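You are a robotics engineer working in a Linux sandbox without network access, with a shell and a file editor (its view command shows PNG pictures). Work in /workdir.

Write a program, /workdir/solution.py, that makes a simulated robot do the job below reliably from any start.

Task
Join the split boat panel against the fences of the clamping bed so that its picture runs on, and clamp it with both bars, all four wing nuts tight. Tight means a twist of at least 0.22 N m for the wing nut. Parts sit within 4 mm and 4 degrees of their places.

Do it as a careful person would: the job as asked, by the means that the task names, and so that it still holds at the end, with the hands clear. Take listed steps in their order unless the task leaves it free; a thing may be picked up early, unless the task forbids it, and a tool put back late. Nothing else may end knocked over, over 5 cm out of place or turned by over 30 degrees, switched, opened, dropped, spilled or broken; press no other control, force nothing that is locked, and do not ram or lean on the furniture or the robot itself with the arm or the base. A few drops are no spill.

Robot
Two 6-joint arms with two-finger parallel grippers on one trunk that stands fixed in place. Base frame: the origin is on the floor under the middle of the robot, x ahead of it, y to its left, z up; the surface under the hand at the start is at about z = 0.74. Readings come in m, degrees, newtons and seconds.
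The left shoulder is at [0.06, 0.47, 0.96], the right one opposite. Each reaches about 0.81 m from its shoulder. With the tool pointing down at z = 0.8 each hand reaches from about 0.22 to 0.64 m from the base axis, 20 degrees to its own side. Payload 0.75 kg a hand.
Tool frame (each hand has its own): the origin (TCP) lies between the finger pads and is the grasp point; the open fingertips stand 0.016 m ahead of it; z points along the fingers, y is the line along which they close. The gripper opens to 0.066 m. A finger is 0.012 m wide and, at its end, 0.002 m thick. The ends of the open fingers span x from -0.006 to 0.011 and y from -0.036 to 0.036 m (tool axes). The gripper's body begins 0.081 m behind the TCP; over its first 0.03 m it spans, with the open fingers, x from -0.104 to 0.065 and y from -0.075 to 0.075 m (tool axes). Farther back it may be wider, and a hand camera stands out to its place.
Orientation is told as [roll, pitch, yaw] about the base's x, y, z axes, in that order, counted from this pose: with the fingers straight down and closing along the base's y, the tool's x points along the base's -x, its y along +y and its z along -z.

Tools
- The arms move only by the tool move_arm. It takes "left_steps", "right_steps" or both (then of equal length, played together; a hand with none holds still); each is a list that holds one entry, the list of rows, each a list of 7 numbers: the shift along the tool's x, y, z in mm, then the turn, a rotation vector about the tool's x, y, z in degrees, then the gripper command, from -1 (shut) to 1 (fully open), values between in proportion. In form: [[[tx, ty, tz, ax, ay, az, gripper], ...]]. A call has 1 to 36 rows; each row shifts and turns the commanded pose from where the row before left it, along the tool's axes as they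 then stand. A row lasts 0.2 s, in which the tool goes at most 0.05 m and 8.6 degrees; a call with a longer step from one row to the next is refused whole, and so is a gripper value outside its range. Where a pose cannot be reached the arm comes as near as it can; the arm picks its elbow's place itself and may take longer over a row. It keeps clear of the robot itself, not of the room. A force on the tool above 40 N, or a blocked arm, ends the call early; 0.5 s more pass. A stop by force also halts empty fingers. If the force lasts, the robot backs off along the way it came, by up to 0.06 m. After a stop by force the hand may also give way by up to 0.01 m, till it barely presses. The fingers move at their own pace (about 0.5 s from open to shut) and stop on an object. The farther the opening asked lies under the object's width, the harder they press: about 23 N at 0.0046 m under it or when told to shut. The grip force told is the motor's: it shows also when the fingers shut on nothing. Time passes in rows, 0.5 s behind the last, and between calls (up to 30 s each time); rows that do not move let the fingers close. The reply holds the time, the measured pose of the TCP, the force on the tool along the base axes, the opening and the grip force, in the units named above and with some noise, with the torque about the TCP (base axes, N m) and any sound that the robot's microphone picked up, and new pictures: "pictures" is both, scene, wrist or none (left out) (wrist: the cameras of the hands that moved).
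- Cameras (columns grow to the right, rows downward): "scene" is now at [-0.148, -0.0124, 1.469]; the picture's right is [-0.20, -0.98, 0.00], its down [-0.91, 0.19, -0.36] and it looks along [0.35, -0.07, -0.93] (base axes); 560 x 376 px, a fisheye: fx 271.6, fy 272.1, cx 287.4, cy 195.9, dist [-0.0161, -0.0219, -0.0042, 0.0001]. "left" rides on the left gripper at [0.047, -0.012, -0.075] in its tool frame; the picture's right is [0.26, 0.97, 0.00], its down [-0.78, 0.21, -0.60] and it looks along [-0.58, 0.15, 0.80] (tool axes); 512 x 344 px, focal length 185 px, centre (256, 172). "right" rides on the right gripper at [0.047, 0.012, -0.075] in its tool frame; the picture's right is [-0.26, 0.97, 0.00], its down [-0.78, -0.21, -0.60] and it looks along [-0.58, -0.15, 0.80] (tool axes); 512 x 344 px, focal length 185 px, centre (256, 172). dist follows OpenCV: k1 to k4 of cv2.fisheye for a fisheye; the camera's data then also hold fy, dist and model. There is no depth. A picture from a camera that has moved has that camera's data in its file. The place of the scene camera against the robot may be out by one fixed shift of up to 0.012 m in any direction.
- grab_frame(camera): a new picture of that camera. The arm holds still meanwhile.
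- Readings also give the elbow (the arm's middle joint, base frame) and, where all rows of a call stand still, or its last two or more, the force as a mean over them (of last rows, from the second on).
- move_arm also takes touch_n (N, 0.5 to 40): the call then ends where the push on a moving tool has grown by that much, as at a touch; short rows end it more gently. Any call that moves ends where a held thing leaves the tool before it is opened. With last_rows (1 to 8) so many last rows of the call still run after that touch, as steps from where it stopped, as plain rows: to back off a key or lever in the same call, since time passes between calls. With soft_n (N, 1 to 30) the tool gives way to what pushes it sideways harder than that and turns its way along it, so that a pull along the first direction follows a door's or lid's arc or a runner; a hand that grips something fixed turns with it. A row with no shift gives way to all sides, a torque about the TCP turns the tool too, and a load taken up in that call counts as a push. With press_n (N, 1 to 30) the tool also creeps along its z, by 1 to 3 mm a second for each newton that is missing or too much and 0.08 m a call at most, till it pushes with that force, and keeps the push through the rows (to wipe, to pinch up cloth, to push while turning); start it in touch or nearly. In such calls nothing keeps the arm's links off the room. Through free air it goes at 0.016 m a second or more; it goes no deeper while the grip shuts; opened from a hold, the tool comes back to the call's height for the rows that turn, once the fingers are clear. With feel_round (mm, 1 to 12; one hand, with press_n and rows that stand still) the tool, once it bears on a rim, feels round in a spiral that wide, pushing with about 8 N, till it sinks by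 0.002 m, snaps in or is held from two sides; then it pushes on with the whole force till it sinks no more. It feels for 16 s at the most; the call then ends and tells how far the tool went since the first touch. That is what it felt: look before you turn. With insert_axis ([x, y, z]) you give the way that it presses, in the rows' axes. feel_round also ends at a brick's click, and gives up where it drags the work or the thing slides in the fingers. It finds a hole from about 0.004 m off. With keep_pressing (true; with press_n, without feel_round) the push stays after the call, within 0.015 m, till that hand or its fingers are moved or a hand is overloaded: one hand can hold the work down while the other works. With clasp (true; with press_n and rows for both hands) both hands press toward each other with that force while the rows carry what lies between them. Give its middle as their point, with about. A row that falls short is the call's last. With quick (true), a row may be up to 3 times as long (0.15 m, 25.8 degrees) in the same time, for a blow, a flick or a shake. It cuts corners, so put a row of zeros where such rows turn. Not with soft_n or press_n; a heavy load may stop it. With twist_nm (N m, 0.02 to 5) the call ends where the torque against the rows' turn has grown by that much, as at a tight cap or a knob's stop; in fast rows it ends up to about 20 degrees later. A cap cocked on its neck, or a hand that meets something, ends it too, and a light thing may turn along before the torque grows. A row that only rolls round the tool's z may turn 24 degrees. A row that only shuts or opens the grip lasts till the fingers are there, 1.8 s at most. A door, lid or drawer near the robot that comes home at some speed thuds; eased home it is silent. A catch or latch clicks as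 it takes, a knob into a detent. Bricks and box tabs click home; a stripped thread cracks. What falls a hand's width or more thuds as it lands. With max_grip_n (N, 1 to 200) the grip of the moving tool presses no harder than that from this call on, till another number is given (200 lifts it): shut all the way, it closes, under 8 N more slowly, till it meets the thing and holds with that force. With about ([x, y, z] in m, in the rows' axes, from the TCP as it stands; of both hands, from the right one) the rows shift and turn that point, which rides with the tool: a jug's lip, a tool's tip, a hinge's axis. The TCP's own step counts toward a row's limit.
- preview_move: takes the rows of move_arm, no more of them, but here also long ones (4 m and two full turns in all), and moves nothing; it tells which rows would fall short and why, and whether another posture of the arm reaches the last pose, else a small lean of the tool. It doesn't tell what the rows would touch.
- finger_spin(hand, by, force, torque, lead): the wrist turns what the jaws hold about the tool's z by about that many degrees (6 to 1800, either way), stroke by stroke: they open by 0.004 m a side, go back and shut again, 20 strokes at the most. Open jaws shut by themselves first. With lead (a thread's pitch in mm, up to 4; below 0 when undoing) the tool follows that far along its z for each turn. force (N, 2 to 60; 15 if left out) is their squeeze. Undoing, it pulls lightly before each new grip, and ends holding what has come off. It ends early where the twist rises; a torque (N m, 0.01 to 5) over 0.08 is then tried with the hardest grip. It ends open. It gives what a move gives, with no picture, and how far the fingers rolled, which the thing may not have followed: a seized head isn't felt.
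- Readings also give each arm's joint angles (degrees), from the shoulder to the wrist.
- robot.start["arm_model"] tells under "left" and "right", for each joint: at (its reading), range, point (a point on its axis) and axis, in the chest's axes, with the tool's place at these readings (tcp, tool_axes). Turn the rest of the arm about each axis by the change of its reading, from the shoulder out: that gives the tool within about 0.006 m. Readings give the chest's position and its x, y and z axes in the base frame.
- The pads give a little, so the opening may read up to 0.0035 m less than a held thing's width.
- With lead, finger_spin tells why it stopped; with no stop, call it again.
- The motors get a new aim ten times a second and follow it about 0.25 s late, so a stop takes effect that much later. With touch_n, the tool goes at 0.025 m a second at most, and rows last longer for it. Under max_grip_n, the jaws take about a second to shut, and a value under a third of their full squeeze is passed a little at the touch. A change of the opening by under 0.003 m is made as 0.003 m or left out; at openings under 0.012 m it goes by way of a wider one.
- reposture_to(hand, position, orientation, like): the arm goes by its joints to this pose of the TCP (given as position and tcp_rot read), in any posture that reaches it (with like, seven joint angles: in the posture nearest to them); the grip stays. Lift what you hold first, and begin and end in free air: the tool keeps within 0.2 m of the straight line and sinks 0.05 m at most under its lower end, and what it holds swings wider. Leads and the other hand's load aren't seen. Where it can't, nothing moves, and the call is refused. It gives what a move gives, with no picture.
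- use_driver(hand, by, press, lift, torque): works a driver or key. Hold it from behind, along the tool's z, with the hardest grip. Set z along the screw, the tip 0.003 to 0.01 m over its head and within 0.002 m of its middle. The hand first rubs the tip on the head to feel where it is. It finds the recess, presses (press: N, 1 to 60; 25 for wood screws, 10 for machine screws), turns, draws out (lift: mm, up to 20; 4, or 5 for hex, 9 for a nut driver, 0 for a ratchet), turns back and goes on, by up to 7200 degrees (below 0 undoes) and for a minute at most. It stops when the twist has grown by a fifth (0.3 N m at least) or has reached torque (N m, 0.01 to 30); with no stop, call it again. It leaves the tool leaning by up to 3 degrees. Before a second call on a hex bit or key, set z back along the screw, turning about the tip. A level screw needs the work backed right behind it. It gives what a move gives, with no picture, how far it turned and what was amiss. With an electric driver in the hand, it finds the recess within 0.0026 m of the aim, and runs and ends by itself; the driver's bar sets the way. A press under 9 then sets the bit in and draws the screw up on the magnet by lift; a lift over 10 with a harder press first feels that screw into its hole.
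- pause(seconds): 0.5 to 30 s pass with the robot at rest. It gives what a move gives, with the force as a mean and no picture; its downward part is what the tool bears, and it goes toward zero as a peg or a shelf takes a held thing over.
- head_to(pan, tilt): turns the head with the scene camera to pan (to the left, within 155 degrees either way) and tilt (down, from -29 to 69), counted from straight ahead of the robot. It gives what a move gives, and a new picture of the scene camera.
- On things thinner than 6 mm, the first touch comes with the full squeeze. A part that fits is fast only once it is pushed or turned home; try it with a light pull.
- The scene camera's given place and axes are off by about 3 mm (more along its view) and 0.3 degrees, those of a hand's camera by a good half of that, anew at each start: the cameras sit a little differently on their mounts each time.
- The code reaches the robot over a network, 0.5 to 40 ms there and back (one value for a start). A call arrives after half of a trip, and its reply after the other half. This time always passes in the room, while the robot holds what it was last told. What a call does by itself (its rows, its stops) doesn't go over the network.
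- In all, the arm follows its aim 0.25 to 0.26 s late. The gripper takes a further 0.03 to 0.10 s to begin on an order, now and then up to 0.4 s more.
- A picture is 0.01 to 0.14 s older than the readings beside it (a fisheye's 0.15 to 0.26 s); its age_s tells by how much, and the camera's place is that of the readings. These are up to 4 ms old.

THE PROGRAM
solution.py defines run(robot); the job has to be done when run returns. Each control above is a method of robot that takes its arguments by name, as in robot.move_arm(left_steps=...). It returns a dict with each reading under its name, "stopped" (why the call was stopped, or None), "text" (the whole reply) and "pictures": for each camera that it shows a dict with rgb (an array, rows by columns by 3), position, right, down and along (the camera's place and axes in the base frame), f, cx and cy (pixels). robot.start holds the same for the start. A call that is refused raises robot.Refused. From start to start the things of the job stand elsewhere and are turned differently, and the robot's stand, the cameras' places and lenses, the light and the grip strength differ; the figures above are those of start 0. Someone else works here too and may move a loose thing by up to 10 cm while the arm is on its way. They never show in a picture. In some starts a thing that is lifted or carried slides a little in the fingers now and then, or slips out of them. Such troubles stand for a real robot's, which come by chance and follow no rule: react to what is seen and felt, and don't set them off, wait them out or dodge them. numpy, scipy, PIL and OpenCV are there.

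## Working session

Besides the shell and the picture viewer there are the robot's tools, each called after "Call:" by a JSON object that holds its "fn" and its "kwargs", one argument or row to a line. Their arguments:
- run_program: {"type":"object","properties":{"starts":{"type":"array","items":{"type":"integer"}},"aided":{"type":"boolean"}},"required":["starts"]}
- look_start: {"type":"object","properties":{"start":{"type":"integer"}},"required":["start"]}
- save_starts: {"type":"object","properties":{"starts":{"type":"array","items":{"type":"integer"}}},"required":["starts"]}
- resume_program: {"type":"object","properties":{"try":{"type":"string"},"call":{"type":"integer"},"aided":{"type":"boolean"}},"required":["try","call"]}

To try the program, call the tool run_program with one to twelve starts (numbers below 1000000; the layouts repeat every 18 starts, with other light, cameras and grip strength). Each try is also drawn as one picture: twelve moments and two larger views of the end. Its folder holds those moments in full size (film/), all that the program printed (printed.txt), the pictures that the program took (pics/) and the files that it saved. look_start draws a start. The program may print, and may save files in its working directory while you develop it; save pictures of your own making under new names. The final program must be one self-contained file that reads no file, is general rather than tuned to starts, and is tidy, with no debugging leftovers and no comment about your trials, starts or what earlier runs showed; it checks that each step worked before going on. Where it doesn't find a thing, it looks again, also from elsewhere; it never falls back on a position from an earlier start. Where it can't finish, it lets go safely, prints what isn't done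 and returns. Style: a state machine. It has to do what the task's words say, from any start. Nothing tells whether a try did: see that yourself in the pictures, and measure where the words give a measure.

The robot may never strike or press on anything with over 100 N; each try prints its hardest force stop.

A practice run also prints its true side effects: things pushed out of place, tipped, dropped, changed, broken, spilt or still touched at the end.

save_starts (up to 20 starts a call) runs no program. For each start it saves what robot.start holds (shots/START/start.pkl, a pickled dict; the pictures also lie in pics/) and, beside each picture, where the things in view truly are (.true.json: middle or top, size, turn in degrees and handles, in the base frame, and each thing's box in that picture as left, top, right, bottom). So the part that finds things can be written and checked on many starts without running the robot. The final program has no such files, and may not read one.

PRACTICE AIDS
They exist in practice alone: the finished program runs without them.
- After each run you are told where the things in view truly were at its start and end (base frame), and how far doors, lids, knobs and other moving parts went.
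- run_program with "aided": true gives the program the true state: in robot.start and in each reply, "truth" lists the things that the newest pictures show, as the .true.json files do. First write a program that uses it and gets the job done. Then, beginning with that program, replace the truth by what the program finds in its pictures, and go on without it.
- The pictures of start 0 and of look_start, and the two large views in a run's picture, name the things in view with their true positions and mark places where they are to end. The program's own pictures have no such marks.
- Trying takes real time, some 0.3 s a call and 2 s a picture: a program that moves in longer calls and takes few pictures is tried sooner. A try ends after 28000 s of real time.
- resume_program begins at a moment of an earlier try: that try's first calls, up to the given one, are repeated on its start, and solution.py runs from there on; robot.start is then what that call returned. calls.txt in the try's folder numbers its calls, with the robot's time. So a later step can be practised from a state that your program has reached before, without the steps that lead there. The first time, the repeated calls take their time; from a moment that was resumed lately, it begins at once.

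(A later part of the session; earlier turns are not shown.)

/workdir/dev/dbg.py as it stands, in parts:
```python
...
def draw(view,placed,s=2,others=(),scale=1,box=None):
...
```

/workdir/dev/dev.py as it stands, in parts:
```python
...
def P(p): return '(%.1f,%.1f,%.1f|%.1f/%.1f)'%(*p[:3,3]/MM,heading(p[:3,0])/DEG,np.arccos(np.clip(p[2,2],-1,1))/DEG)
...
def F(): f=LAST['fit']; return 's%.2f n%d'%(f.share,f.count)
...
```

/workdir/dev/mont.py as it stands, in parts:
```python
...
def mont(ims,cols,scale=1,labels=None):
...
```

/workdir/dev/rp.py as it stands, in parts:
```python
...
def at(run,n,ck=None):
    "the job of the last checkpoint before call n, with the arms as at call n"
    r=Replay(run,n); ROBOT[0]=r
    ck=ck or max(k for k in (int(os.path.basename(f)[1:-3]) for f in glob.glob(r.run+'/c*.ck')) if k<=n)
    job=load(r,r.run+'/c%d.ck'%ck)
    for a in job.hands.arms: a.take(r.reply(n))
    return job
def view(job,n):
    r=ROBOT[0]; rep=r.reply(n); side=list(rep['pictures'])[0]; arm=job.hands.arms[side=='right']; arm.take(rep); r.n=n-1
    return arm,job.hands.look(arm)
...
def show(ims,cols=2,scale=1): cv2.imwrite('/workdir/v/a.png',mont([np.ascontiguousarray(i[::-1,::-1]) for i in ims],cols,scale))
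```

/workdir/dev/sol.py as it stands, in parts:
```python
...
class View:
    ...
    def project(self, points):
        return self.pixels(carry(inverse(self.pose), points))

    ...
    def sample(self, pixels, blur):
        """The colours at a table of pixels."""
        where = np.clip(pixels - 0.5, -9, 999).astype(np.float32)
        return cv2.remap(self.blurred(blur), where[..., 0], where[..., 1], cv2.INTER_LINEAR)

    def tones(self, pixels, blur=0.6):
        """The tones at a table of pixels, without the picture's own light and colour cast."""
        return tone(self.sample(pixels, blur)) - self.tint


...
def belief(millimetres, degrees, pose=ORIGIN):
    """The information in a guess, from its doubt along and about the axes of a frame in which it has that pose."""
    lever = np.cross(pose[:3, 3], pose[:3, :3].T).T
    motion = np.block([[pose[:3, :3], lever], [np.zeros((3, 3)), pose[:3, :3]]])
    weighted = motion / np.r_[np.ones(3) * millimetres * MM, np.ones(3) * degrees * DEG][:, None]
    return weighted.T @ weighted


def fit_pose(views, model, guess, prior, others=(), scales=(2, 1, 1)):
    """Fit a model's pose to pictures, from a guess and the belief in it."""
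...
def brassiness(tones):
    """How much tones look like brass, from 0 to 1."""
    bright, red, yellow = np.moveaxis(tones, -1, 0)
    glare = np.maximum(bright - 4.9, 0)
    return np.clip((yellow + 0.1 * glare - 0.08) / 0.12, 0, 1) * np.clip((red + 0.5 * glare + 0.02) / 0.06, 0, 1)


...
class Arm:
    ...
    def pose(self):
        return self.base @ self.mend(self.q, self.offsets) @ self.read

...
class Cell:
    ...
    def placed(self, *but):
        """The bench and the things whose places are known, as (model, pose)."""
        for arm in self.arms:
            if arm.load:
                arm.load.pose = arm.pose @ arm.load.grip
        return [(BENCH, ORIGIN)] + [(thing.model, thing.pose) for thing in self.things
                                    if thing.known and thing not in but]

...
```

Call:
{"fn": "run_program", "kwargs": {
  "starts": [36,37,39,40,41,48],
  "aided": true
}}

```text
start 36: the program ran to its end; ended at 366 s after 222 calls; force stops 0; side effects: none; picture: runs/019_start36/film.png
truly, at the start (base frame, m): sun piece middle [0.474, -0.244, 0.762], turned 92.0 degrees; red sail piece middle [0.478, 0.266, 0.762], turned -90.0 degrees; white sail piece middle [0.478, -0.15, 0.762], turned -90.0 degrees; sprig piece middle [0.478, 0.352, 0.762], turned -90.0 degrees; clamping bar middle [0.318, 0.215, 0.762], turned -90.0 degrees; clamping bar middle [0.318, -0.105, 0.762], turned -90.0 degrees; wing nut middle [0.594, 0.426, 0.761], turned 48.0 degrees; wing nut middle [0.494, -0.329, 0.761], turned -166.0 degrees; wing nut middle [0.425, 0.469, 0.749], turned -86.0 degrees; wing nut middle [0.421, -0.339, 0.761], turned 8.0 degrees; clamp work board middle [0.443, 0.055, 0.749], turned -90.0 degrees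; clamping bed middle [0.473, 0.055, 0.786], turned -90.0 degrees
truly, at the end (base frame, m): sun piece middle [0.473, 0.117, 0.782], turned -90.0 degrees; red sail piece middle [0.474, 0.08, 0.782], turned -90.0 degrees; white sail piece middle [0.473, 0.037, 0.782], turned -90.0 degrees; sprig piece middle [0.478, 0.352, 0.762], turned -90.0 degrees; clamping bar middle [0.318, 0.215, 0.762], turned -90.0 degrees; clamping bar middle [0.318, -0.105, 0.762], turned -90.0 degrees; wing nut middle [0.594, 0.426, 0.761], turned 48.0 degrees; wing nut middle [0.425, 0.469, 0.749], turned -86.0 degrees; clamping bed middle [0.473, 0.056, 0.786], turned -90.0 degrees; clamp work board middle [0.444, 0.055, 0.749], turned -90.0 degrees; blue work t-shirt middle [0.482, 0.603, 0.784], its own corners (two of the hem, then the upper outer ends) [[0.576, 0.611, 0.744], [0.471, 0.584, 0.742], [0.562, 0.731, 0.752], [0.551, 0.543, 0.741]], the middle of its top edge [0.372, 0.634, 0.744], 12% lying open; clamp leaflet middle [0.736, 0.15, 0.873], turned -91.0 degrees

start 37: the program ran to its end; ended at 347 s after 218 calls; force stops 0; side effects: none; picture: runs/019_start37/film.png
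truly, at the start (base frame, m): sun piece middle [0.478, -0.283, 0.762], turned -90.0 degrees; red sail piece middle [0.491, 0.189, 0.762], turned -88.0 degrees; white sail piece middle [0.478, -0.2, 0.762], turned -90.0 degrees; sprig piece middle [0.478, 0.302, 0.762], turned -90.0 degrees; clamping bar middle [0.318, 0.165, 0.762], turned -90.0 degrees; clamping bar middle [0.31, -0.134, 0.762], turned 83.0 degrees; wing nut middle [0.543, 0.39, 0.761], turned -70.0 degrees; wing nut middle [0.498, -0.376, 0.761], turned 169.0 degrees; wing nut middle [0.457, 0.386, 0.761], turned 77.0 degrees; wing nut middle [0.336, -0.33, 0.761], turned -153.0 degrees; clamp work board middle [0.443, 0.005, 0.749], turned -90.0 degrees; clamping bed middle [0.473, 0.005, 0.786], turned -90.0 degrees; blue work t-shirt middle [0.482, 0.552, 0.784], its own corners (two of the hem, then the upper outer ends) [[0.576, 0.56, 0.744], [0.472, 0.533, 0.742], [0.563, 0.681, 0.752], [0.551, 0.493, 0.741]], the middle of its top edge [0.372, 0.584, 0.744], 12% lying open
truly, at the end (base frame, m): sun piece middle [0.474, 0.067, 0.782], turned -90.0 degrees; red sail piece middle [0.475, 0.03, 0.782], turned -90.0 degrees; white sail piece middle [0.475, -0.013, 0.782], turned -90.0 degrees; sprig piece middle [0.478, 0.303, 0.762], turned -90.0 degrees; clamping bar middle [0.318, 0.165, 0.762], turned -90.0 degrees; clamping bar middle [0.31, -0.134, 0.762], turned 83.0 degrees; wing nut middle [0.498, -0.376, 0.761], turned 170.0 degrees; wing nut middle [0.457, 0.387, 0.761], turned 77.0 degrees; wing nut middle [0.336, -0.329, 0.761], turned -153.0 degrees; clamping bed middle [0.474, 0.006, 0.786], turned -90.0 degrees; clamp work board middle [0.444, 0.005, 0.749], turned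 -90.0 degrees; blue work t-shirt middle [0.482, 0.552, 0.784], its own corners (two of the hem, then the upper outer ends) [[0.576, 0.56, 0.744], [0.472, 0.533, 0.742], [0.563, 0.681, 0.752], [0.551, 0.493, 0.741]], the middle of its top edge [0.372, 0.584, 0.744], 12% lying open; clamp leaflet middle [0.751, -0.026, 0.873], turned -96.0 degrees

start 39: the program ran to its end; ended at 341 s after 202 calls; force stops 0; side effects: none; picture: runs/019_start39/film.png
truly, at the start (base frame, m): sun piece middle [0.528, -0.334, 0.762], turned -90.0 degrees; red sail piece middle [0.518, 0.179, 0.762], turned -84.0 degrees; white sail piece middle [0.528, -0.25, 0.762], turned -90.0 degrees; sprig piece middle [0.528, 0.252, 0.762], turned -90.0 degrees; clamping bar middle [0.314, 0.164, 0.753], turned -89.0 degrees; clamping bar middle [0.368, -0.205, 0.762], turned -90.0 degrees; wing nut middle [0.527, 0.318, 0.761], turned 57.0 degrees; wing nut middle [0.455, 0.339, 0.761], turned -100.0 degrees; wing nut middle [0.391, -0.437, 0.761], turned 23.0 degrees; clamp work board middle [0.493, -0.045, 0.749], turned -90.0 degrees; clamping bed middle [0.523, -0.045, 0.786], turned -90.0 degrees
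truly, at the end (base frame, m): sun piece middle [0.524, 0.016, 0.782], turned -90.0 degrees; red sail piece middle [0.524, -0.021, 0.782], turned -90.0 degrees; white sail piece middle [0.524, -0.064, 0.782], turned -90.0 degrees; sprig piece middle [0.528, 0.252, 0.762], turned -90.0 degrees; clamping bar middle [0.314, 0.164, 0.753], turned -89.0 degrees; clamping bar middle [0.368, -0.205, 0.762], turned -90.0 degrees; wing nut middle [0.527, 0.318, 0.761], turned 57.0 degrees; wing nut middle [0.455, 0.339, 0.761], turned -100.0 degrees; wing nut middle [0.391, -0.437, 0.761], turned 23.0 degrees; clamping bed middle [0.524, -0.044, 0.786], turned -90.0 degrees; clamp work board middle [0.494, -0.045, 0.749], turned -90.0 degrees; blue work t-shirt middle [0.532, 0.502, 0.784], its own corners (two of the hem, then the upper outer ends) [[0.626, 0.51, 0.744], [0.522, 0.483, 0.742], [0.613, 0.631, 0.752], [0.601, 0.443, 0.741]], the middle of its top edge [0.422, 0.534, 0.744], 12% lying open; clamp leaflet middle [0.784, -0.037, 0.873], turned -86.0 degrees

start 40: the program ran to its end; ended at 130 s after 65 calls; force stops 0; side effects: clamp piece1 is still touched; picture: runs/019_start40/film.png
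truly, at the start (base frame, m): sun piece middle [0.408, -0.391, 0.762], turned -3.0 degrees; red sail piece middle [0.428, 0.166, 0.762], turned -90.0 degrees; white sail piece middle [0.428, -0.25, 0.762], turned -90.0 degrees; sprig piece middle [0.428, 0.252, 0.762], turned -90.0 degrees; clamping bar middle [0.238, 0.171, 0.761], turned 108.0 degrees; clamping bar middle [0.268, -0.205, 0.762], turned -90.0 degrees; wing nut middle [0.483, 0.321, 0.761], turned 44.0 degrees; wing nut middle [0.505, -0.391, 0.761], turned 51.0 degrees; wing nut middle [0.297, 0.365, 0.75], turned -39.0 degrees; wing nut middle [0.329, -0.463, 0.747], turned -20.0 degrees; clamping bed middle [0.423, -0.045, 0.786], turned -90.0 degrees; clamp work board middle [0.394, -0.045, 0.749], turned -90.0 degrees; clamp leaflet middle [0.686, 0.038, 0.873], turned -82.0 degrees
truly, at the end (base frame, m): sun piece middle [0.408, -0.392, 0.792], turned -3.0 degrees; red sail piece middle [0.428, 0.166, 0.762], turned -90.0 degrees; white sail piece middle [0.428, -0.25, 0.762], turned -90.0 degrees; sprig piece middle [0.428, 0.252, 0.762], turned -90.0 degrees; clamping bar middle [0.238, 0.171, 0.761], turned 108.0 degrees; clamping bar middle [0.268, -0.205, 0.762], turned -90.0 degrees; wing nut middle [0.483, 0.321, 0.761], turned 44.0 degrees; wing nut middle [0.505, -0.391, 0.761], turned 51.0 degrees; wing nut middle [0.297, 0.365, 0.75], turned -39.0 degrees; wing nut middle [0.329, -0.463, 0.747], turned -20.0 degrees; blue work t-shirt middle [0.432, 0.503, 0.784], its own corners (two of the hem, then the upper outer ends) [[0.526, 0.511, 0.744], [0.421, 0.484, 0.742], [0.513, 0.631, 0.752], [0.501, 0.443, 0.741]], the middle of its top edge [0.322, 0.534, 0.744], 12%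 lying open; clamping bed middle [0.423, -0.045, 0.786], turned -90.0 degrees; clamp work board middle [0.394, -0.045, 0.749], turned -90.0 degrees; folded work t-shirt middle [0.412, 0.846, 0.769], turned -89.0 degrees

start 41: the program ran to its end; ended at 565 s after 334 calls; force stops 0; side effects: work shirt is still touched; picture: runs/019_start41/film.png
truly, at the start (base frame, m): sun piece middle [0.528, -0.433, 0.762], turned -90.0 degrees; red sail piece middle [0.528, 0.066, 0.762], turned -90.0 degrees; white sail piece middle [0.528, -0.35, 0.762], turned -90.0 degrees; sprig piece middle [0.528, 0.152, 0.762], turned -90.0 degrees; clamping bar middle [0.368, 0.015, 0.762], turned -90.0 degrees; clamping bar middle [0.368, -0.305, 0.762], turned -90.0 degrees; wing nut middle [0.592, 0.239, 0.761], turned -5.0 degrees; wing nut middle [0.393, 0.198, 0.761], turned 128.0 degrees; wing nut middle [0.44, -0.506, 0.761], turned -177.0 degrees; clamping bed middle [0.523, -0.145, 0.786], turned -90.0 degrees; clamp work board middle [0.493, -0.145, 0.749], turned -90.0 degrees; blue work t-shirt middle [0.532, 0.402, 0.784], its own corners (two of the hem, then the upper outer ends) [[0.626, 0.41, 0.744], [0.522, 0.383, 0.742], [0.613, 0.531, 0.752], [0.601, 0.343, 0.741]], the middle of its top edge [0.422, 0.434, 0.744], 12% lying open
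truly, at the end (base frame, m): sun piece middle [0.524, -0.084, 0.782], turned -90.0 degrees; red sail piece middle [0.524, -0.121, 0.782], turned -90.0 degrees; white sail piece middle [0.524, -0.164, 0.782], turned -90.0 degrees; sprig piece middle [0.524, -0.203, 0.782], turned -90.0 degrees; clamping bar middle [0.468, -0.145, 0.802], turned 90.0 degrees; clamping bar middle [0.58, -0.144, 0.802], turned 90.0 degrees; wing nut middle [0.456, 0.19, 0.761], turned 119.0 degrees; wing nut middle [0.63, -0.538, 0.761], turned 28.0 degrees; wing nut middle [0.394, 0.198, 0.761], turned 128.0 degrees; wing nut middle [0.44, -0.506, 0.761], turned -177.0 degrees; blue work t-shirt middle [0.532, 0.402, 0.783], its own corners (two of the hem, then the upper outer ends) [[0.626, 0.41, 0.744], [0.522, 0.383, 0.742], [0.613, 0.531, 0.752], [0.601, 0.343, 0.741]], the middle of its top edge [0.422, 0.434, 0.744], 12% lying open; clamp work board middle [0.494, -0.145, 0.749], turned -90.0 degrees; clamping bed middle [0.524, -0.144, 0.786], turned -90.0 degrees

start 48: the program ran to its end; ended at 139 s after 65 calls; force stops 0; side effects: clamp piece1 is still touched; picture: runs/019_start48/film.png
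truly, at the start (base frame, m): sun piece middle [0.478, -0.383, 0.762], turned -90.0 degrees; red sail piece middle [0.478, 0.116, 0.762], turned -90.0 degrees; white sail piece middle [0.444, -0.309, 0.762], turned -99.0 degrees; sprig piece middle [0.583, 0.195, 0.762], turned 80.0 degrees; clamping bar middle [0.318, 0.065, 0.762], turned -90.0 degrees; clamping bar middle [0.267, -0.314, 0.753], turned -90.0 degrees; wing nut middle [0.589, 0.27, 0.761], turned 126.0 degrees; wing nut middle [0.532, -0.477, 0.761], turned -128.0 degrees; wing nut middle [0.431, 0.242, 0.761], turned 72.0 degrees; wing nut middle [0.451, -0.502, 0.75], turned 158.0 degrees; clamping bed middle [0.473, -0.095, 0.786], turned -90.0 degrees; clamp work board middle [0.443, -0.095, 0.749], turned -90.0 degrees; blue work t-shirt middle [0.482, 0.452, 0.784], its own corners (two of the hem, then the upper outer ends) [[0.576, 0.46, 0.744], [0.472, 0.433, 0.742], [0.563, 0.581, 0.752], [0.551, 0.393, 0.741]], the middle of its top edge [0.372, 0.484, 0.744], 12% lying open
truly, at the end (base frame, m): sun piece middle [0.48, -0.385, 0.792], turned -90.0 degrees; red sail piece middle [0.478, 0.116, 0.762], turned -90.0 degrees; white sail piece middle [0.444, -0.309, 0.762], turned -99.0 degrees; sprig piece middle [0.583, 0.195, 0.762], turned 80.0 degrees; clamping bar middle [0.318, 0.065, 0.762], turned -90.0 degrees; clamping bar middle [0.267, -0.314, 0.753], turned -90.0 degrees; wing nut middle [0.532, -0.477, 0.761], turned -128.0 degrees; wing nut middle [0.431, 0.242, 0.761], turned 72.0 degrees; wing nut middle [0.451, -0.502, 0.75], turned 158.0 degrees; blue work t-shirt middle [0.482, 0.452, 0.784], its own corners (two of the hem, then the upper outer ends) [[0.576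, 0.46, 0.744], [0.472, 0.433, 0.742], [0.563, 0.581, 0.752], [0.551, 0.393, 0.741]], the middle of its top edge [0.372, 0.484, 0.744], 12% lying open; clamping bed middle [0.473, -0.095, 0.786], turned -90.0 degrees; clamp work board middle [0.444, -0.095, 0.749], turned -90.0 degrees; clamp leaflet middle [0.72, -0.131, 0.873], turned -92.0 degrees; folded work t-shirt middle [0.463, 0.796, 0.769], turned -89.0 degrees; folded work t-shirt middle [0.48, 0.801, 0.749], turned -91.0 degrees
```

```bash
cd /workdir/runs; for s in 36 37 39 40 48; do echo == $s; grep -v -e settle -e register 019_start$s/out.txt | tail -22 | cut -c1-220; done
```

```text
== 36
 222   366   track red sail piece (-0.4,22.2,32.5|0.1/1.3) s0.65 n124  TRUE (1,24,30|-90/0)
 222   366   track white sail piece (2.0,-21.1,25.7|-0.3/0.5) s0.60 n124  TRUE (0,-19,30|-90/0)
 222   366 plan red sail piece (-0.4,22.2,32.5|0.1/1.3) inf 
Trouble: neither arm can bring the red sail piece to its place.
 222   366 recover s0.60 n124
Traceback (most recent call last):
  File "/workdir/dev/rec.py", line 21, in recorded
    try: yield r
         ^^^^^^^
  File "/workdir/dev/dev.py", line 68, in start
    else: Job(robot).run()
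          ~~~~~~~~~~~~~~^^
  File "/workdir/dev/sol.py", line 1806, in run
    state = state()
  File "/workdir/dev/dev.py", line 11, in g
    if before: before(s,*a,**k)
               ~~~~~~^^^^^^^^^^
  File "/workdir/dev/dev.py", line 47, in rec
    if LAST['troubles']>CAP['troubles']: raise RuntimeError('dev cap')
                                         ^^^^^^^^^^^^^^^^^^^^^^^^^^^^^
RuntimeError: dev cap
real 766 cpu 42
== 37
Trouble: neither arm can push the white sail piece.
 218   347 recover s0.67 n146
 218   347 push white sail piece [1. 0. 0.] 0.7
Trouble: neither arm can push the white sail piece.
 218   347 recover s0.67 n146
Traceback (most recent call last):
  File "/workdir/dev/rec.py", line 21, in recorded
    try: yield r
         ^^^^^^^
  File "/workdir/dev/dev.py", line 68, in start
    else: Job(robot).run()
          ~~~~~~~~~~~~~~^^
  File "/workdir/dev/sol.py", line 1806, in run
    state = state()
  File "/workdir/dev/dev.py", line 11, in g
    if before: before(s,*a,**k)
               ~~~~~~^^^^^^^^^^
  File "/workdir/dev/dev.py", line 47, in rec
    if LAST['troubles']>CAP['troubles']: raise RuntimeError('dev cap')
                                         ^^^^^^^^^^^^^^^^^^^^^^^^^^^^^
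RuntimeError: dev cap
real 748 cpu 40
== 39
Trouble: neither arm can push the white sail piece.
 202   341 recover s0.68 n144
 202   341 push white sail piece [1. 0. 0.] 0.7
Trouble: neither arm can push the white sail piece.
 202   341 recover s0.68 n144
Traceback (most recent call last):
  File "/workdir/dev/rec.py", line 21, in recorded
    try: yield r
         ^^^^^^^
  File "/workdir/dev/dev.py", line 68, in start
    else: Job(robot).run()
          ~~~~~~~~~~~~~~^^
  File "/workdir/dev/sol.py", line 1806, in run
    state = state()
  File "/workdir/dev/dev.py", line 11, in g
    if before: before(s,*a,**k)
               ~~~~~~^^^^^^^^^^
  File "/workdir/dev/dev.py", line 47, in rec
    if LAST['troubles']>CAP['troubles']: raise RuntimeError('dev cap')
                                         ^^^^^^^^^^^^^^^^^^^^^^^^^^^^^
RuntimeError: dev cap
real 737 cpu 38
== 40
  65   130 recover s0.63 n234
Trouble: no clear way for the right arm.
  65   130 recover s0.63 n234
Trouble: no clear way for the right arm.
  65   130 recover s0.63 n234
Traceback (most recent call last):
  File "/workdir/dev/rec.py", line 21, in recorded
    try: yield r
         ^^^^^^^
  File "/workdir/dev/dev.py", line 68, in start
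    else: Job(robot).run()
          ~~~~~~~~~~~~~~^^
  File "/workdir/dev/sol.py", line 1806, in run
    state = state()
  File "/workdir/dev/dev.py", line 11, in g
    if before: before(s,*a,**k)
               ~~~~~~^^^^^^^^^^
  File "/workdir/dev/dev.py", line 47, in rec
    if LAST['troubles']>CAP['troubles']: raise RuntimeError('dev cap')
                                         ^^^^^^^^^^^^^^^^^^^^^^^^^^^^^
RuntimeError: dev cap
real 276 cpu 24
== 48
  65   139 recover s0.65 n242
Trouble: no clear way for the right arm.
  65   139 recover s0.65 n242
Trouble: no clear way for the right arm.
  65   139 recover s0.65 n242
Traceback (most recent call last):
  File "/workdir/dev/rec.py", line 21, in recorded
    try: yield r
         ^^^^^^^
  File "/workdir/dev/dev.py", line 68, in start
    else: Job(robot).run()
          ~~~~~~~~~~~~~~^^
  File "/workdir/dev/sol.py", line 1806, in run
    state = state()
  File "/workdir/dev/dev.py", line 11, in g
    if before: before(s,*a,**k)
               ~~~~~~^^^^^^^^^^
  File "/workdir/dev/dev.py", line 47, in rec
    if LAST['troubles']>CAP['troubles']: raise RuntimeError('dev cap')
                                         ^^^^^^^^^^^^^^^^^^^^^^^^^^^^^
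RuntimeError: dev cap
real 295 cpu 24
```

```bash
cd /workdir/runs; grep -n "plan clamping" 019_start41/out.txt | head -1; sed -n '/plan clamping/,$p' 019_start41/out.txt | cut -c1-230
```

```text
102: 205   324 plan clamping bar (-155.3,-160.3,10.2|90.0/0.2) 5.3 r w26 20>19 (55.0,0.0,79.0|-90.0/0.0)
 205   324 plan clamping bar (-155.3,-160.3,10.2|90.0/0.2) 5.3 r w26 20>19 (55.0,0.0,79.0|-90.0/0.0)
 205   324 plan clamping bar (-155.1,160.5,10.7|90.0/0.9) 5.4 r w26 20>20 (55.0,0.0,79.0|90.0/0.0)
 209   335 identify cla(-155.6,-161.7,10.9|90.0/1.2)
 209   335 plan clamping bar (-155.6,-161.7,10.9|90.0/1.2) 5.3 r w26 20>19 (55.0,0.0,79.0|-90.0/0.0)
 209   335 plan clamping bar (-155.1,160.5,10.7|90.0/0.9) 5.4 r w26 20>20 (55.0,0.0,79.0|90.0/0.0)
 209   335 plan clamping bar (-155.6,-161.7,10.9|90.0/1.2) 5.3 r w26 20>19 (55.0,0.0,79.0|-90.0/0.0)
 211   344   track clamping bar (-155.6,-162.9,12.7|90.1/0.6) s0.67 n152  TRUE (-156,159,10|-90/0) (-156,-161,10|-90/0)
 212   345     settle [-0.37  0.96  0.55] 0.4
 213   346     settle [-0.17 -0.19 -0.  ] 0.2
 217   355   register [ 0.28  1.39  0.04 -0.07  0.23 -0.24] s0.70 n136
 217   355   grip change [ 0.04  0.42  0.67  0.08 -0.55 -0.06] s0.30 n67 w 25.2 (54.6,-2.8,94.9|-89.8/1.1)  TRUE (-156,159,10|-90/0) (54,-4,94|90/1)
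 222   365     settle [-0.23  0.76 -1.76] 0.3
 223   365   register [-0.39 -0.2  -0.65 -0.07  0.09  0.07] s0.70 n137
 224   365   register [-0.12 -1.24 -0.65 -0.02  0.22 -0.05] s0.79 n433
 224   365   grip change [ 0.18 -0.28  0.58  0.87 -0.41  0.37] s0.54 n226 w 25.2 (54.8,1.2,83.4|-90.3/1.1)  TRUE (-156,159,10|-90/0) (54,0,82|89/1)
 228   369     aimed [ 0.31 -1.27 -0.88]
 229   371     dip from [54.77 -0.31 73.49] asked 62.0 got [54.51 -0.59 68.33] F [-3.4 -2.6  2.8] w 25.2
 230   372     roll 2 -> 105.7 lead 1.3 tw 0.30 [ 54.39 -18.09  74.57] w 25.2
 231   373     roll -3 -> 105.5 lead -1.4 tw -0.29 [ 54.26 -17.98  74.55] w 25.2
 232   374     roll 2 -> 105.6 lead 0.0 tw 0.01 [ 54.12 -18.09  73.51] w 25.2
 233   375     guide asked (55.0,0.0,63.0|-90.0/0.0) got (54.2,0.6,59.3|-89.8/0.1) F [8.7 4.1 1.6] tw 0.01
 234   377     guide asked (55.0,0.0,48.0|-90.0/0.0) got (56.0,0.3,52.1|-89.9/0.5) F [ 0.8 -0.6  2.2] tw -0.01
 234   377   let go (56.0,0.3,52.1|-89.9/0.5)
 239   384   register [ 0.18  0.52 -0.62  0.    0.14 -0.1 ] s0.59 n162
 239   384   track clamping bar (56.5,0.1,50.4|-90.0/0.4) s0.67 n104  TRUE (-156,159,10|-90/0) (56,0,50|90/0)
 239   384 plan clamping bar (-155.1,160.5,10.7|90.0/0.9) 4.3 r w26 10>10 (-55.0,0.0,79.0|-90.0/0.0)
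 244   394 identify cla(-155.2,159.2,9.4|89.8/0.6)
 244   394 plan clamping bar (-155.2,159.2,9.4|89.8/0.6) 4.3 r w26 9>10 (-55.0,0.0,79.0|-90.0/0.0)
 244   394 plan clamping bar (-155.2,159.2,9.4|89.8/0.6) 4.3 r w26 9>10 (-55.0,0.0,79.0|-90.0/0.0)
 247   406   track clamping bar (-156.4,157.7,10.4|90.1/1.2) s0.78 n254  TRUE (-156,159,10|-90/0) (56,0,50|90/0)
 248   408     settle [ 0.36  0.99 -1.88] 0.5
 250   410     settle [-0.2   0.11 -0.86] 0.4
 254   418   register [-0.04 -1.42  0.27  0.04  0.24 -0.  ] s0.80 n123
 254   418   grip change [-1.63  0.21  0.44 -0.02  0.1   0.2 ] s0.31 n62 w 25.2 (-58.1,5.1,104.4|-90.2/0.7)  TRUE (-58,2,106|90/1) (56,0,50|90/0)
 257   423     settle [1.17 0.56 0.08] 0.3
 258   423   register [-0.01 -0.31  0.15  0.01  0.05  0.03] s0.74 n114
 259   423   register [ 0.21 -0.48 -1.05 -0.09  0.24 -0.01] s0.84 n602
 259   423   grip change [ 2.68  0.04 -0.32  0.67 -0.22  0.32] s0.58 n209 w 25.2 (-53.9,-1.6,85.7|-90.0/0.8)  TRUE (-53,-2,86|90/1) (56,0,50|90/0)
 263   427     aimed [-0.1  -0.22  0.1 ]
 264   429     dip from [-54.48   0.62  73.11] asked 62.0 got [-56.44  -1.09  67.88] F [-10.3  -7.2   5.1] w 25.2
 265   430     roll 2 -> -52.5 lead 0.5 tw 0.21 [-56.19   3.25  71.83] w 25.2
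 266   431     roll -3 -> -53.1 lead -1.9 tw -0.35 [-56.63   2.81  69.69] w 25.2
 267   432     roll 2 -> -53.1 lead -0.4 tw -0.01 [-56.65   2.8   69.67] w 25.2
 268   433     guide asked (-55.0,0.0,63.0|-90.0/0.0) got (-56.1,-1.1,63.1|-89.9/0.3) F [-1.7 -1.4  2. ] tw 0.02
 269   435     guide asked (-55.0,0.0,48.0|-90.0/0.0) got (-56.0,-0.8,50.0|-89.9/0.5) F [1.3 0.4 4.1] tw 0.03
 269   435   let go (-56.0,-0.8,50.0|-89.9/0.5)
 274   442   register [-0.57 -0.27 -0.39  0.08  0.31  0.03] s0.70 n266
 274   442   track clamping bar (-55.7,-0.0,50.5|-90.1/1.6) s0.98 n156  TRUE (-56,-1,50|90/0) (56,0,50|90/0)
 274   442 plan wing nut (68.9,396.1,8.5|-8.3/87.6) 13.7 l w42 17>46 (-150.0,0.0,3.8|0.0/24.0) ; r w18 29>29 (55.0,115.0,69.0|-135.0/0.0)
 274   442 plan wing nut (-138.6,336.1,9.8|-55.1/92.8) inf 
 279   453 identify win(68.7,394.5,9.2|-4.8/89.6)
 279   453 plan wing nut (68.7,394.5,9.2|-4.8/89.6) 17.2 l w42 10>9 (0.0,330.0,9.3|-30.0/90.0) ; l w42 40>25 (-80.0,195.0,3.8|60.0/24.0) ; r w18 29>29 (55.0,115.0,69.0|45.0/0.0)
 279   453 plan wing nut (-138.6,336.1,9.8|-55.1/92.8) inf 
 279   453 plan wing nut (68.7,394.5,9.2|-4.8/89.6) 17.2 l w42 10>9 (0.0,330.0,9.3|-30.0/90.0) ; l w42 40>25 (-80.0,195.0,3.8|60.0/24.0) ; r w18 29>29 (55.0,115.0,69.0|45.0/0.0)
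Trouble: the wing nut is not where it was.
 281   458 recover s0.33 n41
 281   458 plan wing nut (-138.6,336.1,9.8|-55.1/92.8) inf 
 285   465 identify win(-138.7,336.8,8.8|-51.7/81.9)
 285   465 plan wing nut (-138.7,336.8,8.8|-51.7/81.9) 12.2 l w42 32>25 (-80.0,195.0,3.8|-120.0/24.0) ; r w18 29>29 (55.0,115.0,69.0|-135.0/0.0)
 285   465 plan wing nut (-138.7,336.8,8.8|-51.7/81.9) 12.2 l w42 32>25 (-80.0,195.0,3.8|-120.0/24.0) ; r w18 29>29 (55.0,115.0,69.0|-135.0/0.0)
Trouble: the wing nut is not where it was.
 287   471 recover s0.31 n34
 287   471 plan wing nut (-83.0,-374.5,10.9|-176.5/97.3) 12.7 r w42 27>46 (-80.0,-330.0,3.8|-120.0/24.0) ; r w18 29>29 (55.0,115.0,69.0|45.0/0.0)
 287   471 plan wing nut (100.9,-384.7,9.3|-147.5/82.8) inf 
 292   482 identify win(-79.2,-375.3,9.8|7.2/96.1)
 292   482 plan wing nut (-79.2,-375.3,9.8|7.2/96.1) inf 
 292   482 plan wing nut (100.9,-384.7,9.3|-147.5/82.8) inf 
 299   497 identify win(68.2,394.8,10.1|-4.3/94.3)
 299   497 plan wing nut (68.2,394.8,10.1|-4.3/94.3) 17.1 l w42 5>9 (-80.0,330.0,9.3|120.0/90.0) ; l w42 40>25 (-80.0,195.0,3.8|60.0/24.0) ; r w18 29>29 (55.0,115.0,69.0|45.0/0.0)
 303   504 identify win(68.1,394.9,9.1|-4.2/87.4)
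 303   504 plan wing nut (68.1,394.9,9.1|-4.2/87.4) 17.1 l w42 12>9 (-80.0,330.0,9.3|120.0/90.0) ; l w42 40>25 (-80.0,195.0,3.8|60.0/24.0) ; r w18 29>29 (55.0,115.0,69.0|45.0/0.0)
 303   504 plan wing nut (68.1,394.9,9.1|-4.2/87.4) 17.1 l w42 12>9 (-80.0,330.0,9.3|120.0/90.0) ; l w42 40>25 (-80.0,195.0,3.8|60.0/24.0) ; r w18 29>29 (55.0,115.0,69.0|45.0/0.0)
Trouble: the wing nut is not where it was.
 305   508 recover s0.31 n38
 305   508 plan wing nut (-79.2,-375.3,9.8|7.2/96.1) inf 
 305   508 plan wing nut (100.9,-384.7,9.3|-147.5/82.8) inf 
 311   518 identify win(67.3,394.7,8.8|-3.9/88.5)
 311   518 plan wing nut (67.3,394.7,8.8|-3.9/88.5) 17.1 l w42 11>9 (-80.0,330.0,9.3|120.0/90.0) ; l w42 40>25 (-80.0,195.0,3.8|60.0/24.0) ; r w18 29>29 (55.0,115.0,69.0|45.0/0.0)
 315   524 identify win(67.1,395.7,11.0|-3.6/95.1)
 315   524 plan wing nut (67.1,395.7,11.0|-3.6/95.1) 17.0 l w42 5>9 (-80.0,330.0,9.3|120.0/90.0) ; l w42 40>25 (-80.0,195.0,3.8|60.0/24.0) ; r w18 29>29 (55.0,115.0,69.0|45.0/0.0)
 315   524 plan wing nut (67.1,395.7,11.0|-3.6/95.1) 17.0 l w42 5>9 (-80.0,330.0,9.3|120.0/90.0) ; l w42 40>25 (-80.0,195.0,3.8|60.0/24.0) ; r w18 29>29 (55.0,115.0,69.0|45.0/0.0)
 317   533   track wing nut (70.0,394.2,10.9|-5.3/95.1) s0.42 n50  TRUE (68,383,9|-5/90) (-130,342,9|128/90) (-84,-362,9|-177/90)
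 318   534     settle [ 0.62 -0.24  0.45] 0.1
 319   535     settle [-0.32  0.21  0.98] 0.3
 323   545   register [ 0.39 -0.56  1.17 -0.14 -0.06  0.01] s0.66 n100
 323   545   grip change [-2.59 -0.02  1.25 -0.37  9.53 -1.29] s0.80 n85 w 40.8 (-82.5,331.7,39.8|121.0/80.0)  TRUE (-72,337,44|120/84) (-130,342,9|128/90) (-84,-362,9|-177/90)
 324   546     settle [-0.29 -1.09 -0.23] 0.2
 325   547     settle [-1.03  0.06 -0.55] 0.7
 326   549   let go (-77.9,329.4,6.7|120.1/89.9)
 328   551 plan wing nut (-77.9,329.4,9.3|120.0/90.0) 12.5 l w42 40>25 (-80.0,195.0,3.8|60.0/24.0) ; r w18 29>29 (55.0,115.0,69.0|45.0/0.0)
 332   556 identify win(-137.8,335.2,9.2|-53.0/72.8)
 332   556 plan wing nut (-137.8,335.2,9.2|-53.0/72.8) 11.8 l w42 32>28 (-80.0,195.0,1.9|-150.0/12.0) ; r w18 29>29 (55.0,115.0,69.0|-135.0/0.0)
 332   556 plan wing nut (-137.8,335.2,9.2|-53.0/72.8) 11.8 l w42 32>28 (-80.0,195.0,1.9|-150.0/12.0) ; r w18 29>29 (55.0,115.0,69.0|-135.0/0.0)
Trouble: the wing nut is not where it was.
 334   565 recover s0.27 n29
Traceback (most recent call last):
  File "/workdir/dev/rec.py", line 21, in recorded
    try: yield r
         ^^^^^^^
  File "/workdir/dev/dev.py", line 68, in start
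    else: Job(robot).run()
          ~~~~~~~~~~~~~~^^
  File "/workdir/dev/sol.py", line 1806, in run
    state = state()
  File "/workdir/dev/dev.py", line 11, in g
    if before: before(s,*a,**k)
               ~~~~~~^^^^^^^^^^
  File "/workdir/dev/dev.py", line 47, in rec
    if LAST['troubles']>CAP['troubles']: raise RuntimeError('dev cap')
                                         ^^^^^^^^^^^^^^^^^^^^^^^^^^^^^
RuntimeError: dev cap
real 1718 cpu 75
```

```bash
cd /workdir/dev; cat > o3.py <<'E'
from rp import *
ims=[]
run='019_start41'
for n,near in ((281,(68,395)),(287,(-138,336)),(305,(68,395)),(317,(68,395)),(334,(-138,335)),(323,None)):
    job=at(run,n); h=job.hands; arm,v=view(job,n)
    if near:
        t=min((t for t in job.nuts if t.pose is not None),key=lambda t:np.linalg.norm(t.pose[:2,3]/MM-near))
        f=sol.fit_pose([v],t.model,t.pose,belief(4,8),h.placed(t),(3,2,1,1)); print(P(t.pose),P(f.pose),F())
        ims.append(draw(v,[(t.model,f.pose)],1,h.placed(t)))
    else: ims.append(v.rgb[...,::-1])
show(ims,3)
E
python3 o3.py
```

```text
(68.7,394.5,9.2|-4.8/89.6) (70.5,394.0,11.7|-4.6/90.2) s0.35 n44
(-138.7,336.8,8.8|-51.7/81.9) (-138.1,336.7,14.2|-52.2/89.4) s0.40 n47
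(68.1,394.9,9.1|-4.2/87.4) (70.2,393.9,12.8|-5.1/87.8) s0.37 n47
(67.1,395.7,11.0|-3.6/95.1) (70.2,394.0,13.0|-5.4/93.6) s0.43 n54
(-137.8,335.2,9.2|-53.0/72.8) (-136.4,337.0,11.7|-52.1/73.0) s0.31 n33
```

View /workdir/v/a.png

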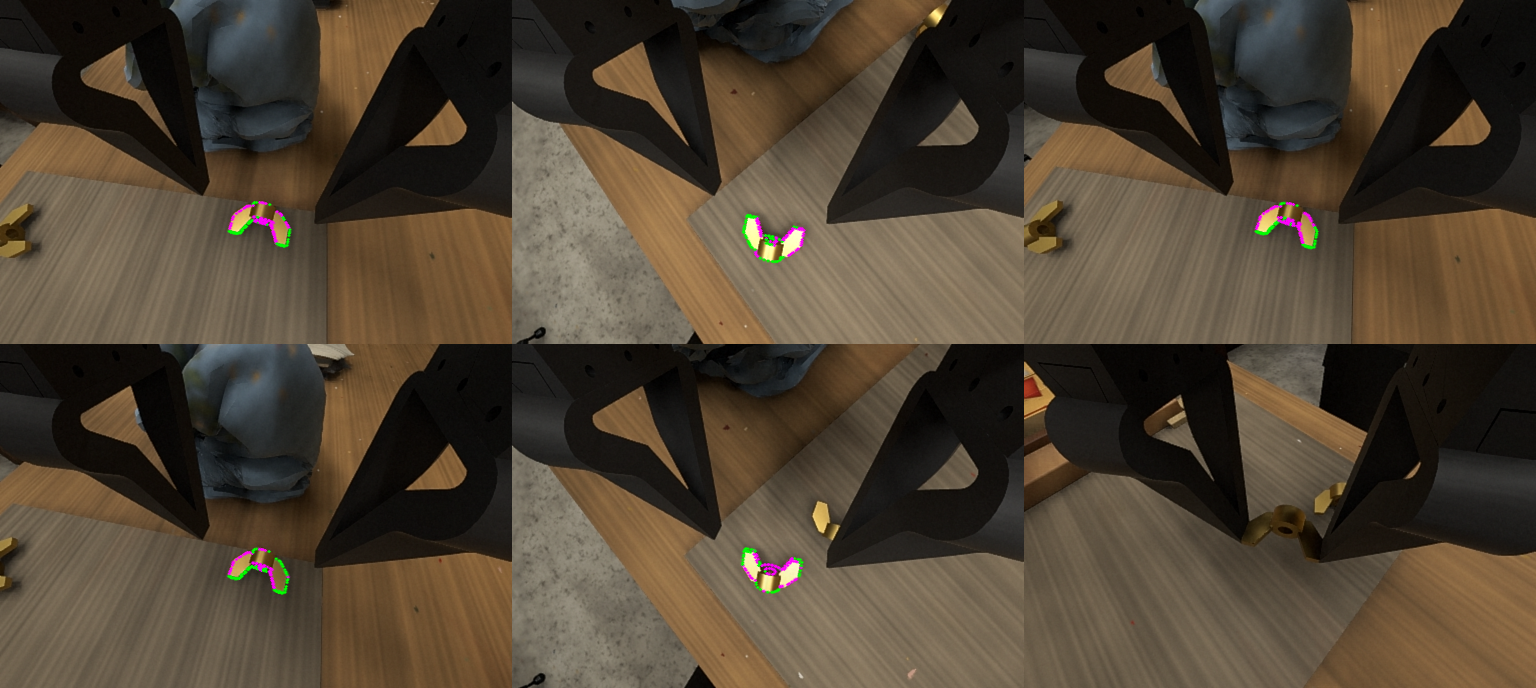

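```bash
cd /workdir/dev; cat > o4.py <<'E'
from rp import *
ims=[]
run='019_start41'
for n,near in ((281,(68,395)),(287,(-138,336)),(334,(-138,335)),(323,(-80,331))):
    job=at(run,n); h=job.hands; arm,v=view(job,n)
    c=v.project(np.array([*near,10 if n!=323 else 40])*MM).astype(int); R=50
    px=np.stack(np.meshgrid(np.arange(c[0]-R,c[0]+R,1/3),np.arange(c[1]-R,c[1]+R,1/3)),-1)
    T=v.tones(px); print(v.tint)
    g=lambda a,lo,hi:cv2.cvtColor(np.uint8(np.clip((a-lo)/(hi-lo),0,1)*255),cv2.COLOR_GRAY2BGR)
    ims+=[v.sample(px,.3).clip(0,255).astype(np.uint8)[...,::-1],g(T[...,0],3,5.8),g(T[...,1],-.2,.6),g(T[...,2],-.3,.6),g(brassiness(T),0,1)]
cv2.imwrite('/workdir/v/a.png',mont(ims,5))
E
python3 o4.py
```

```text
[-0.01  0.01  0.02]
[0.14 0.02 0.02]
[0.05 0.02 0.02]
[-0.12  0.02  0.02]
```

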